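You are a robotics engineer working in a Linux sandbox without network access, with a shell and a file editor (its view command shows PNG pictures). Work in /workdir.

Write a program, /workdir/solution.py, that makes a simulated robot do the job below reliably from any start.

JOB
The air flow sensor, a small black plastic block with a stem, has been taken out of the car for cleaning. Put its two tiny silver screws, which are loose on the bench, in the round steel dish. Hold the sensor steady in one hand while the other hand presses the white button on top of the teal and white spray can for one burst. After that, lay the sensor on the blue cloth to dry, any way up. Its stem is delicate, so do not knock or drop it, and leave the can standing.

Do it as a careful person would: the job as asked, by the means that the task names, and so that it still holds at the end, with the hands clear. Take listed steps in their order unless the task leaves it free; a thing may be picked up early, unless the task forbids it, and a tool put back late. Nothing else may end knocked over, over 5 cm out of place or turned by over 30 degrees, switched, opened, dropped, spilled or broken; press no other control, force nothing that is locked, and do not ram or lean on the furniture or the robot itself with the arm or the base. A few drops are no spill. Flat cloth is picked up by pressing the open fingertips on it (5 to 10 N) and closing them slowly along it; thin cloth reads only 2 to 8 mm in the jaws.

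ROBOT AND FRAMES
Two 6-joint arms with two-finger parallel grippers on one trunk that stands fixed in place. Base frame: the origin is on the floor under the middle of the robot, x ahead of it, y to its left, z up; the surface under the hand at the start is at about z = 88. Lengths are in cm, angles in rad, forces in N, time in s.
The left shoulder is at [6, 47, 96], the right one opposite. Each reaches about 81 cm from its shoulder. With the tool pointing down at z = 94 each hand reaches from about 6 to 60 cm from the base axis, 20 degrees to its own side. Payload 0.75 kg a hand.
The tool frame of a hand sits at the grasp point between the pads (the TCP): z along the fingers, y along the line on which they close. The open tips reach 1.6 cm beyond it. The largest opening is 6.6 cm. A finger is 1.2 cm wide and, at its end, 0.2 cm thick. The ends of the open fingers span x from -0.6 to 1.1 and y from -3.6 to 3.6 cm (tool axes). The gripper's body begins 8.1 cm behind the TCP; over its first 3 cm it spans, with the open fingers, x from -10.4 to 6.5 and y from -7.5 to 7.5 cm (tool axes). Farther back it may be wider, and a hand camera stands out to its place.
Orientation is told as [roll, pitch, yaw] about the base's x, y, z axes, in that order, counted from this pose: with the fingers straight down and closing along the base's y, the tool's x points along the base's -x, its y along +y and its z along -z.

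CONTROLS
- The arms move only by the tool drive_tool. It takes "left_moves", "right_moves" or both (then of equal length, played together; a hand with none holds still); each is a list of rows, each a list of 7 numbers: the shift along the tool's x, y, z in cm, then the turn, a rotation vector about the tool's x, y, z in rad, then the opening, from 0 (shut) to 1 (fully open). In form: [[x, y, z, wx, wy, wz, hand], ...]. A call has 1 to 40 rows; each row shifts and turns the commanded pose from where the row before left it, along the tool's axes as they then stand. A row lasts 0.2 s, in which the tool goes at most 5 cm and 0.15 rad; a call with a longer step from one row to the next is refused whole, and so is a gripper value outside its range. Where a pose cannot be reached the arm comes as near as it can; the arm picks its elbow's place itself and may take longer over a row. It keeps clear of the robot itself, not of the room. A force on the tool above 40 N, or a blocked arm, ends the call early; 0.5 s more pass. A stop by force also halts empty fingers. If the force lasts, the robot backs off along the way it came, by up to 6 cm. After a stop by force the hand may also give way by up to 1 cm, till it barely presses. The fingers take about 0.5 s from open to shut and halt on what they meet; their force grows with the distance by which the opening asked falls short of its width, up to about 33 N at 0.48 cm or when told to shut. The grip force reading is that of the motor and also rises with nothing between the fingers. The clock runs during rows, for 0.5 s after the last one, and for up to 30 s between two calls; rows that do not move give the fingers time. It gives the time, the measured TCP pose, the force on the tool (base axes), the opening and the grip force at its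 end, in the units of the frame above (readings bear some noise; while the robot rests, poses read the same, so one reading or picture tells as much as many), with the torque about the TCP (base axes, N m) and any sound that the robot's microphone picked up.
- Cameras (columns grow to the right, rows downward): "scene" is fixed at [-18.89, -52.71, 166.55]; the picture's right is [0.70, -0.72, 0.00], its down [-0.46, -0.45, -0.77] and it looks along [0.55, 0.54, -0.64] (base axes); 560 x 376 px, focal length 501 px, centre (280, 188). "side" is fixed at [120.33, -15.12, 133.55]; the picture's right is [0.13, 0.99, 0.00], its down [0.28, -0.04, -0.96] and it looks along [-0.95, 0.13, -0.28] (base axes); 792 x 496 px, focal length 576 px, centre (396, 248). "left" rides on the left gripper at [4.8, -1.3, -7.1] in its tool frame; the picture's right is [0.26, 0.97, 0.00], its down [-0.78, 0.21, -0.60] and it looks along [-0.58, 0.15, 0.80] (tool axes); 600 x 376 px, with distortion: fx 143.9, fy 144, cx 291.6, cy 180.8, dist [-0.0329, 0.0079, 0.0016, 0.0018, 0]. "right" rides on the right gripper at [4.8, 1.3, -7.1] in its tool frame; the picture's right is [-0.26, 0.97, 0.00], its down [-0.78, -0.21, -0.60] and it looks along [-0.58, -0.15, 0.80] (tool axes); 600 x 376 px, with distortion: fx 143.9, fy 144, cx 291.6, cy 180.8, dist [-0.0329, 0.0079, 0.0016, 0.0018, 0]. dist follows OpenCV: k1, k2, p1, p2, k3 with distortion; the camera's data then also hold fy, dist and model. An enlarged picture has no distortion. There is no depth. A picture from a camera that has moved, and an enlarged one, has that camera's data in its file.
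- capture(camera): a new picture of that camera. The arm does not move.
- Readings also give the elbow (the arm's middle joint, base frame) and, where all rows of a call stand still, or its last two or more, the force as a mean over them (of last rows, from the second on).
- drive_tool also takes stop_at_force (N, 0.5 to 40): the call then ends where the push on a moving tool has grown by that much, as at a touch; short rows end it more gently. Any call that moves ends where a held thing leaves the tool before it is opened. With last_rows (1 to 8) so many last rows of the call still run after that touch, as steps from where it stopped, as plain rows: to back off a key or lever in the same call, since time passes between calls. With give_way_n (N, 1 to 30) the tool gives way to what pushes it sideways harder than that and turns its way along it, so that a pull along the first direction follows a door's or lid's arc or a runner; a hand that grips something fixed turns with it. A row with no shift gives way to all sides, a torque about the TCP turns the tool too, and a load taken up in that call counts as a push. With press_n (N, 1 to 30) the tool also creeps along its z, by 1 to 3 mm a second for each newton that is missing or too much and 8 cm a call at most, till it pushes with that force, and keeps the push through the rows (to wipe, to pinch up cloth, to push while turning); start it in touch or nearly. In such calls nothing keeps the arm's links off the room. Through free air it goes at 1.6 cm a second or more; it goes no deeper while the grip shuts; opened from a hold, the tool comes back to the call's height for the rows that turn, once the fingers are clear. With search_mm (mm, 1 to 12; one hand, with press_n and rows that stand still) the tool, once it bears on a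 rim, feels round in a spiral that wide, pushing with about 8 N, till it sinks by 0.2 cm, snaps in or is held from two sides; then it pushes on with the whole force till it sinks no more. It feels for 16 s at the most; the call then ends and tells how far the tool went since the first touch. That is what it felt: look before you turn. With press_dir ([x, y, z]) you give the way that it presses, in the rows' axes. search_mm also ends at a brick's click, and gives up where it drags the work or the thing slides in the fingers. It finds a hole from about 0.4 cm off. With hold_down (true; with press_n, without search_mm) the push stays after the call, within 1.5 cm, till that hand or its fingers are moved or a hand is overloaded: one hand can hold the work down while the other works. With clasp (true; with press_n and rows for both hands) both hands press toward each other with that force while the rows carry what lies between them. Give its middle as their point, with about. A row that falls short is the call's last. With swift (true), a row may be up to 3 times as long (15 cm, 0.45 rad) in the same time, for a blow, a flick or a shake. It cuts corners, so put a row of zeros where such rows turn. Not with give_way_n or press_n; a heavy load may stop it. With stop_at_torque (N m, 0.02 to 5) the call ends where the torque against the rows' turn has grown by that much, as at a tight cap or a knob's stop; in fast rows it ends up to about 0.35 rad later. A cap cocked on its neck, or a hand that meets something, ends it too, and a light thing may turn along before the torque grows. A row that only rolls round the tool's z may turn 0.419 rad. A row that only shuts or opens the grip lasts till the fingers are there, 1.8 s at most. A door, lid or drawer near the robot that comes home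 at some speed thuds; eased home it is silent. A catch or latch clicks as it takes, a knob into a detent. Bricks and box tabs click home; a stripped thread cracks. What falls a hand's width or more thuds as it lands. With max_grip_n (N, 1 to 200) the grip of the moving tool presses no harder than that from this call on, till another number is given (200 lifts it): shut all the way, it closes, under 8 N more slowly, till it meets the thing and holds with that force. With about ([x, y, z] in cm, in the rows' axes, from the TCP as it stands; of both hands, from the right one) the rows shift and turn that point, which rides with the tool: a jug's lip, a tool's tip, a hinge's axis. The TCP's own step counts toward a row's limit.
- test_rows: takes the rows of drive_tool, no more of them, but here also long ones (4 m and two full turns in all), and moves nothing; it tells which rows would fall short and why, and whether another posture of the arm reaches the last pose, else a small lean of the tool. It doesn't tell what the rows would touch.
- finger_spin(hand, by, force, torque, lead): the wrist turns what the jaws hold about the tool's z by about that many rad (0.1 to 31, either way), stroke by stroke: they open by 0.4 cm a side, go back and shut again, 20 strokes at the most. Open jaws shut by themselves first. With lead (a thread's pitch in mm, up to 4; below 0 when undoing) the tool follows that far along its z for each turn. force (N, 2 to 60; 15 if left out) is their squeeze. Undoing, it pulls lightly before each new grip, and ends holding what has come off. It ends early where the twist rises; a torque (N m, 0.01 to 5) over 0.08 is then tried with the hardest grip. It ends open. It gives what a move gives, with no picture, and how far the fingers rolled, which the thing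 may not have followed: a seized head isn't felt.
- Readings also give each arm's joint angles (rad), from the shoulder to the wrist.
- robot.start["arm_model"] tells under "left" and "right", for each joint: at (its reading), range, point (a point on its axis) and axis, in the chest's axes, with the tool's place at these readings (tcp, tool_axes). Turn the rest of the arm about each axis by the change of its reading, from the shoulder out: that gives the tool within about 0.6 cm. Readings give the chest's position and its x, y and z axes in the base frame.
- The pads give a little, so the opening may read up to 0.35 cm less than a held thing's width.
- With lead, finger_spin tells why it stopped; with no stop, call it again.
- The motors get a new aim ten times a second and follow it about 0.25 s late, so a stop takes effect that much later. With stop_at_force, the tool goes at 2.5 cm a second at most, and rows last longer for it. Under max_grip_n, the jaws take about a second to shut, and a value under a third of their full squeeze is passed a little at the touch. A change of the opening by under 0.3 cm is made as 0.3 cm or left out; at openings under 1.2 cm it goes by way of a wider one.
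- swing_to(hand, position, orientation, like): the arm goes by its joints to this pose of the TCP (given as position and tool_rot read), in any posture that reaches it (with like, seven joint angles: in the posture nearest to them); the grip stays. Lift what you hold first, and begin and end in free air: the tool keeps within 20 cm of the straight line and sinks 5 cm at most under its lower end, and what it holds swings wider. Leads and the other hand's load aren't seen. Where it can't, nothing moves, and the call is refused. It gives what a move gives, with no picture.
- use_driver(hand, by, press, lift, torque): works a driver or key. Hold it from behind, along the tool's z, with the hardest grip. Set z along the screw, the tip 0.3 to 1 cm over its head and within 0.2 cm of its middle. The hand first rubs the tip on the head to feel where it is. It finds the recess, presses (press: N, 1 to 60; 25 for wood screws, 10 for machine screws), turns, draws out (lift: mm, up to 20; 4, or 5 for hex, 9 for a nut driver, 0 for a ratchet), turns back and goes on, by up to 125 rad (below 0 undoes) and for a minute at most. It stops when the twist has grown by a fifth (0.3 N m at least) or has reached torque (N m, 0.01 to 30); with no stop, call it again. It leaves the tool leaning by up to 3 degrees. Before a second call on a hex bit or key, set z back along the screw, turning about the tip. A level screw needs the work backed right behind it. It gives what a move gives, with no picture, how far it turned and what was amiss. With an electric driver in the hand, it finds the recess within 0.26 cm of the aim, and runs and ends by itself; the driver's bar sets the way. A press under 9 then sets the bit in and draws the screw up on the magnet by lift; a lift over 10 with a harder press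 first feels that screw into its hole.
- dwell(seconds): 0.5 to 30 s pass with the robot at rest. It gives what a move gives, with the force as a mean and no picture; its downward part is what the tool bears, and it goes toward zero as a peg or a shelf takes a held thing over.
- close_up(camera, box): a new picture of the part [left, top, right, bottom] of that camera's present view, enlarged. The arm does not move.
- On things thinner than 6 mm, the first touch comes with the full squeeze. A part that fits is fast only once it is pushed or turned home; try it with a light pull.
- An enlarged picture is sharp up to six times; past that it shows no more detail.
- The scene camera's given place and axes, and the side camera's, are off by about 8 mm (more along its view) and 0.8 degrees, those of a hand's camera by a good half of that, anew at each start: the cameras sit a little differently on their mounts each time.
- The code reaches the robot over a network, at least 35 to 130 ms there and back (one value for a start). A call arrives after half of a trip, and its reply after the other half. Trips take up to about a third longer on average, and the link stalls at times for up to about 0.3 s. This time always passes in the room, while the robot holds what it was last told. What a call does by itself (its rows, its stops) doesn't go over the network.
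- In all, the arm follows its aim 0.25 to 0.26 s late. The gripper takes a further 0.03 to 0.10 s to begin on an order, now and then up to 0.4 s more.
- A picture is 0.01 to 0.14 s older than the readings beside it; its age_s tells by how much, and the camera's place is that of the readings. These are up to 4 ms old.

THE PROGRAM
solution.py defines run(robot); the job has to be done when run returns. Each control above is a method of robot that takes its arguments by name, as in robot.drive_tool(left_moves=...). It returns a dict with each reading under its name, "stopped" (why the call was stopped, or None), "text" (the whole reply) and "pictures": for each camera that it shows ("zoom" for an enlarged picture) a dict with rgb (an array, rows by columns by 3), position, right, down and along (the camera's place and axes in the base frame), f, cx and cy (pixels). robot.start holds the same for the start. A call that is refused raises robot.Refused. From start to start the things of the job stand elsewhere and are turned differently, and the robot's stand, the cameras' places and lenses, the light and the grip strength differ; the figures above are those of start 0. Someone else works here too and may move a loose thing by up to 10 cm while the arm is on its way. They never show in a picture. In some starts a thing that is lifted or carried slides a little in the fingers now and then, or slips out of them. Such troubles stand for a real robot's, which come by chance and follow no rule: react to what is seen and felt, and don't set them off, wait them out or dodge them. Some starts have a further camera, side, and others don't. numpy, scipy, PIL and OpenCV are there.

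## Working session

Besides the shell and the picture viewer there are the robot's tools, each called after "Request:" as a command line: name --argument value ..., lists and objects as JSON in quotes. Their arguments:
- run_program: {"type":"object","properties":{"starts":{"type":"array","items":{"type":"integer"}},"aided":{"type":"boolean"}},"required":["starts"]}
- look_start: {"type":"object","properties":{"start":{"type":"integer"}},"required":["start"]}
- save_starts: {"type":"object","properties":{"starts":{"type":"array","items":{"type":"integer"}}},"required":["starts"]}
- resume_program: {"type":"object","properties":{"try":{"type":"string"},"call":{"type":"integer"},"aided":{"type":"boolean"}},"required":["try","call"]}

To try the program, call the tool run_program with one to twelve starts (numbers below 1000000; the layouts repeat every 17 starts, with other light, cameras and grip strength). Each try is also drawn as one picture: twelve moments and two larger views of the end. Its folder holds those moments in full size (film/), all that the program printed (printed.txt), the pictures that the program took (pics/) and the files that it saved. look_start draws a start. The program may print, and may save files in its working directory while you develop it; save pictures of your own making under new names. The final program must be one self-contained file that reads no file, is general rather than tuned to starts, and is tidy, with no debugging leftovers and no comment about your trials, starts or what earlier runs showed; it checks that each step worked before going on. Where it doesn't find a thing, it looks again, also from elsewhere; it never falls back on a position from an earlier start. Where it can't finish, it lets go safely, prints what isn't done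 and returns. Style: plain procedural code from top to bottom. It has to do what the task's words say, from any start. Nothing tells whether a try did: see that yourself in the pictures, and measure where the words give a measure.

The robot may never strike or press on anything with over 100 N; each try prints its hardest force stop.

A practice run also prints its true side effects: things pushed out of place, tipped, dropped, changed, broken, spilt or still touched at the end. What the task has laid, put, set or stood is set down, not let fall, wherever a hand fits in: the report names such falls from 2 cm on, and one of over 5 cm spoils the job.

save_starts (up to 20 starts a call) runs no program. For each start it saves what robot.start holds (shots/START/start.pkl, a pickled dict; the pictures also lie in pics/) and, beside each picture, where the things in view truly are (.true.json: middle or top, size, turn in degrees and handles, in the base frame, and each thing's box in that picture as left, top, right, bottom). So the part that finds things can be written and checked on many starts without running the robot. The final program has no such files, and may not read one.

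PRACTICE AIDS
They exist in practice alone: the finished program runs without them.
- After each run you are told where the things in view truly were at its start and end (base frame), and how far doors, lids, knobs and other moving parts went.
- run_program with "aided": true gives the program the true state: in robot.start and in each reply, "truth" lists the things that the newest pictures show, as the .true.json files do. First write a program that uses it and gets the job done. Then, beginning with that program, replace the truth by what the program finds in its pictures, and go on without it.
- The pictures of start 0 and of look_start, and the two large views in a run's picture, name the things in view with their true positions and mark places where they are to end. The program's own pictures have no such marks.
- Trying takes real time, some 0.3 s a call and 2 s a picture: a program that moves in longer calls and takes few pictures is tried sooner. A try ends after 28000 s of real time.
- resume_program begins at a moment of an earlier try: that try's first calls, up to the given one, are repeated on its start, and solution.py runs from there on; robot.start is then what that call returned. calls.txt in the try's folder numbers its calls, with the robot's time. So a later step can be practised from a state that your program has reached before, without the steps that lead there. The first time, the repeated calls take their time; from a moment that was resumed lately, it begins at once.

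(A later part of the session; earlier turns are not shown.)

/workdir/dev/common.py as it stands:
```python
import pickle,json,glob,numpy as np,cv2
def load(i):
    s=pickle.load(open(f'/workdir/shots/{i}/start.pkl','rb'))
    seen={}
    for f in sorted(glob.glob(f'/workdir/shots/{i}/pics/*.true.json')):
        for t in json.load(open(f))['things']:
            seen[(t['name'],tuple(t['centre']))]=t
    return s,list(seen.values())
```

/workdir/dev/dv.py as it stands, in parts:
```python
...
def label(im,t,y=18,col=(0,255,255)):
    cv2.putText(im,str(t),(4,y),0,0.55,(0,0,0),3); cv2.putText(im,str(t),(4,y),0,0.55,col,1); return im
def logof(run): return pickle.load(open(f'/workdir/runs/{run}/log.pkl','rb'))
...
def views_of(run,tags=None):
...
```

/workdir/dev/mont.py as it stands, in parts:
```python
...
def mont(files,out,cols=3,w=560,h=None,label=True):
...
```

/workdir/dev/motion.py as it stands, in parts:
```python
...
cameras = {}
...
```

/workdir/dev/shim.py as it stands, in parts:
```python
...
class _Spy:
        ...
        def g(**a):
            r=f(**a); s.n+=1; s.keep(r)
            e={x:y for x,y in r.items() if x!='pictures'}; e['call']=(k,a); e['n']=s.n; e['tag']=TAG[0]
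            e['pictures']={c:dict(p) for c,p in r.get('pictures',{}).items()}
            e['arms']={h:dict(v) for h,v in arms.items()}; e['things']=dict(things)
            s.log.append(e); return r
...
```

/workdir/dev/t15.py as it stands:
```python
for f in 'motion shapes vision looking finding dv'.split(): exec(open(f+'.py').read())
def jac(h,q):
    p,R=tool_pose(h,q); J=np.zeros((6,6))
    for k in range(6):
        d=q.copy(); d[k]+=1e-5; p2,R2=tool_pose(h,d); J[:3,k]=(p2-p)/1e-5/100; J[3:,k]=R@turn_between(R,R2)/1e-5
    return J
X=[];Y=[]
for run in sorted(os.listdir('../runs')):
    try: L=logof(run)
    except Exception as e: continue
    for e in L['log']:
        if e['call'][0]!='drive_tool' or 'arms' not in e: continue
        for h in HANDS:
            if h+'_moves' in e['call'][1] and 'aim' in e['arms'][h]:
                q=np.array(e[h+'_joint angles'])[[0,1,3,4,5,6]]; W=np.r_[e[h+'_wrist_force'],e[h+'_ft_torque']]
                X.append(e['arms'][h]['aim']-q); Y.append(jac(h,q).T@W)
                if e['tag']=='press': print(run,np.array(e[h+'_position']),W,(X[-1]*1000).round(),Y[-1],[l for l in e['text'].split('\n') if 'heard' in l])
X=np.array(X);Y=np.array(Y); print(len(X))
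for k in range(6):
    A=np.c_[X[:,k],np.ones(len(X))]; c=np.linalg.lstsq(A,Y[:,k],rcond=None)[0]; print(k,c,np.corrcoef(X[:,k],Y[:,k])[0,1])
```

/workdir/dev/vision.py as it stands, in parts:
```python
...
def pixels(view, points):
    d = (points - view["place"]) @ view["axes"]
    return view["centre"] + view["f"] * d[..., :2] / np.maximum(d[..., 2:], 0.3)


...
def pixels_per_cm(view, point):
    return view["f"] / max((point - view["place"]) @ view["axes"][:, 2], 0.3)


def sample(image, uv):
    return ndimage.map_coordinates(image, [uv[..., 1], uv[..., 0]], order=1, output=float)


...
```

```bash
cd /workdir/dev && sed -i "s/    for e in L\['log'\]:/    for e in (L['log'] if isinstance(L,dict) else []):/" t15.py && python3 t15.py
```

```text
005_start0 [ 36.67 -12.22 109.64] [ 14.3  -26.1    7.9    0.41   0.27  -0.04] [ -0. -44.   7.   6. -11.   3.] [-0.42 -0.68 -5.55 -0.04 -4.42  0.01] []
005_start0 [ 36.7  -12.27 109.42] [ 14.4  -26.4    8.6    0.44   0.23   0.  ] [ -0. -44.  12.   6. -13.   3.] [-0.42 -1.2  -6.01 -0.09 -4.55  0.  ] []
005_start0 [ 36.75 -12.23 109.41] [ 13.9  -25.4    9.7    0.32   0.28  -0.03] [ -0. -40.  16.  11. -12.   3.] [-0.38 -2.17 -6.56  0.01 -4.63  0.06] []
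005_start0 [ 36.73 -12.18 109.4 ] [ 12.7  -23.2   11.4    0.38   0.22  -0.01] [ -0. -34.  18.  11. -10.   3.] [-0.37 -3.59 -7.14 -0.07 -4.55  0.01] []
005_start0 [ 36.67 -12.1  109.37] [ 11.6  -21.3   12.3    0.37   0.24  -0.01] [ -0. -25.  15.  11.  -7.   3.] [-0.3  -4.49 -7.44 -0.03 -4.41  0.03] []
005_start0 [ 36.64 -12.07 109.32] [ 10.9  -19.5   12.2    0.26   0.21  -0.01] [ -1. -20.  15.  11.  -4.   3.] [-0.46 -4.81 -7.39 -0.04 -4.26  0.05] []
005_start0 [ 36.62 -12.   109.3 ] [  8.4  -15.7   12.     0.35   0.22  -0.03] [ -1. -14.  15.  11.  -3.   3.] [-0.13 -5.2  -6.84 -0.01 -3.6   0.01] []
005_start0 [ 36.6  -12.01 109.24] [  9.4  -17.8   15.2    0.28   0.22  -0.03] [-1. -9. 16. 11. -3.  3.] [-0.07 -7.11 -8.67  0.03 -4.45  0.04] []
005_start0 [ 36.62 -12.05 109.19] [  9.6  -17.1   15.3    0.21   0.2   -0.05] [-1. -5. 21. 11. -1.  3.] [-0.39 -7.31 -8.77 -0.01 -4.45  0.04] []
005_start0 [ 36.64 -12.04 109.14] [  8.9  -16.7   17.5    0.29   0.18  -0.02] [-1. -2. 26. 11. -2.  3.] [-0.13 -8.82 -9.7  -0.01 -4.67  0.01] ['heard: click']
005_start0 [ 36.49 -12.24 113.73] [-13.5   25.4  -13.7   -0.31  -0.29   0.01] [-1. -6. -5.  7. -2.  9.] [ 0.25  3.62  6.65 -0.06  5.27 -0.09] []
005_start0 [ 29.75  47.36 116.3 ] [ 9.8  -1.3   7.2   0.01 -0.45  0.05] [  6. -19.   9.   0.   3.   5.] [ 0.29 -0.17 -3.48  0.25 -2.43  0.05] []
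257
0 [-23.08  -0.01] -0.24979516534586058
1 [-19.35  -0.05] -0.13302596268616693
2 [-306.6     0.17] -0.7049970043671304
3 [2.1  0.03] 0.04129661144449545
4 [-134.65   -0.52] -0.2899620687901323
5 [ 0.27 -0.  ] 0.03534352209473052
```

```bash
cd /workdir/dev && cat > t16.py <<'E'
for f in 'motion shapes vision looking finding dv'.split(): exec(open(f+'.py').read())
ims=[]
for run in SURVEY[:8]:
    L,V,T=views_of(run,['tile','wide']); B=np.array(T['sensor cleaner can'][0]['centre'])*[1,1,0]+[0,0,107]
    seen=set()
    for v in [dict(cameras['scene'],cam='scene0',n=0)]+V:
        c=pixels(v,B); r=int(4*pixels_per_cm(v,B))
        if v['cam'] not in seen and (c>10).all() and (c<v['size']-10).all() and sample(v['free'],c[None])[0]>.5:
            seen.add(v['cam'])
            im=cv2.resize(cv2.getRectSubPix(np.ascontiguousarray(v['rgb'][:,:,::-1]),(2*r,2*r),tuple(map(float,c))),(240,240))
            ims.append(label(im,f"{run[9:]} {v['cam']}{v['n']}"))
L=logof('005_start0')
for e in L['log']:
    if e['tag'].startswith('button') and 'zoom' in e['pictures']: ims.append(np.ascontiguousarray(e['pictures']['zoom']['rgb'][:,:,::-1]))
mont(ims,'m.png',8,240,240)
E
python3 t16.py; python3 - <<'E'
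import sys; sys.path.insert(0,'/workdir/dev')
from common import load
for i in range(17):
    s,T=load(i); g=lambda n:[t['centre'][:2] for t in T if t['name']==n]
    print(i,'can',g('sensor cleaner can'),'dish',g('steel parts dish'),'sens',g('air flow sensor'),[t['yaw'] for t in T if t['name']=='air flow sensor'],'scr',g('cross-head screw'),list(s['pictures']))
E
```

```text
0 can [[37.0, -13.0]] dish [[52.2, 12.6]] sens [[31.7, -29.6]] [-43.0] scr [[26.1, -5.8], [37.7, 1.0]] ['scene', 'right', 'left', 'side']
1 can [[37.0, -13.0]] dish [[51.8, 10.6]] sens [[29.4, -32.3]] [-57.0] scr [[23.5, 11.7], [33.0, 2.2]] ['scene', 'right', 'left', 'side']
2 can [[37.0, -13.0]] dish [[64.6, 10.9]] sens [[51.9, -33.0]] [59.0] scr [[32.5, -3.7], [38.4, 8.7]] ['scene', 'right', 'left', 'side']
3 can [[37.0, -8.0]] dish [[53.1, 15.9]] sens [[38.1, -25.6]] [-86.0] scr [[31.4, -8.8], [30.7, 9.1]] ['scene', 'right', 'left', 'side']
4 can [[37.0, -13.0]] dish [[61.3, 8.8]] sens [[31.5, -27.5]] [21.0] scr [[35.9, 16.5]] ['scene', 'right', 'left', 'side']
5 can [[42.0, -18.0]] dish [[61.3, -0.6]] sens [[43.3, -35.3]] [127.0] scr [[31.1, -3.5], [39.9, -11.4]] ['scene', 'right', 'left', 'side']
6 can [[42.0, -13.0]] dish [[54.5, 8.7]] sens [[46.9, -37.8]] [-35.0] scr [[35.5, -8.3], [32.1, 0.7]] ['scene', 'right', 'left', 'side']
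7 can [[37.0, -13.0]] dish [[51.7, 7.8]] sens [[33.9, -37.9]] [50.0] scr [[34.8, -3.0], [29.7, 0.5]] ['scene', 'right', 'left', 'side']
8 can [[37.0, -13.0]] dish [[66.7, 12.9]] sens [[54.7, -38.1]] [18.0] scr [[50.0, -4.0], [37.2, 13.6]] ['scene', 'right', 'left', 'side']
9 can [[37.0, -18.0]] dish [[53.4, 4.7]] sens [[39.9, -45.2]] [134.0] scr [[33.1, -1.1], [37.4, -8.0]] ['scene', 'right', 'left', 'side']
10 can [[37.0, 17.0]] dish [[56.7, 41.3]] sens [[28.9, -8.5]] [-42.0] scr [[38.2, 38.4], [43.3, 27.9]] ['scene', 'right', 'left', 'side']
11 can [[37.0, -18.0]] dish [[62.9, 10.3]] sens [[58.6, -38.1]] [115.0] scr [[41.3, -2.6], [43.3, -4.3]] ['scene', 'right', 'left', 'side']
12 can [[37.0, -13.0]] dish [[52.6, 14.6]] sens [[42.3, -30.9]] [164.0] scr [[27.7, 13.8], [32.8, 19.8]] ['scene', 'right', 'left', 'side']
13 can [[42.0, -18.0]] dish [[62.0, 5.4]] sens [[48.1, -40.6]] [108.0] scr [[46.1, 8.5], [49.7, 13.2]] ['scene', 'right', 'left', 'side']
14 can [[37.0, -13.0]] dish [[60.3, 6.5]] sens [[34.3, -36.5]] [4.0] scr [[33.3, -6.5], [46.8, -2.1]] ['scene', 'right', 'left', 'side']
15 can [[37.0, -8.0]] dish [[54.8, 19.3]] sens [[49.2, -43.2]] [-44.0] scr [[40.3, 19.5], [40.4, 3.6]] ['scene', 'right', 'left', 'side']
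16 can [[37.0, -8.0]] dish [[53.0, 16.8]] sens [[36.5, -27.7]] [-176.0] scr [[40.0, 1.5]] ['scene', 'right', 'left', 'side']
```

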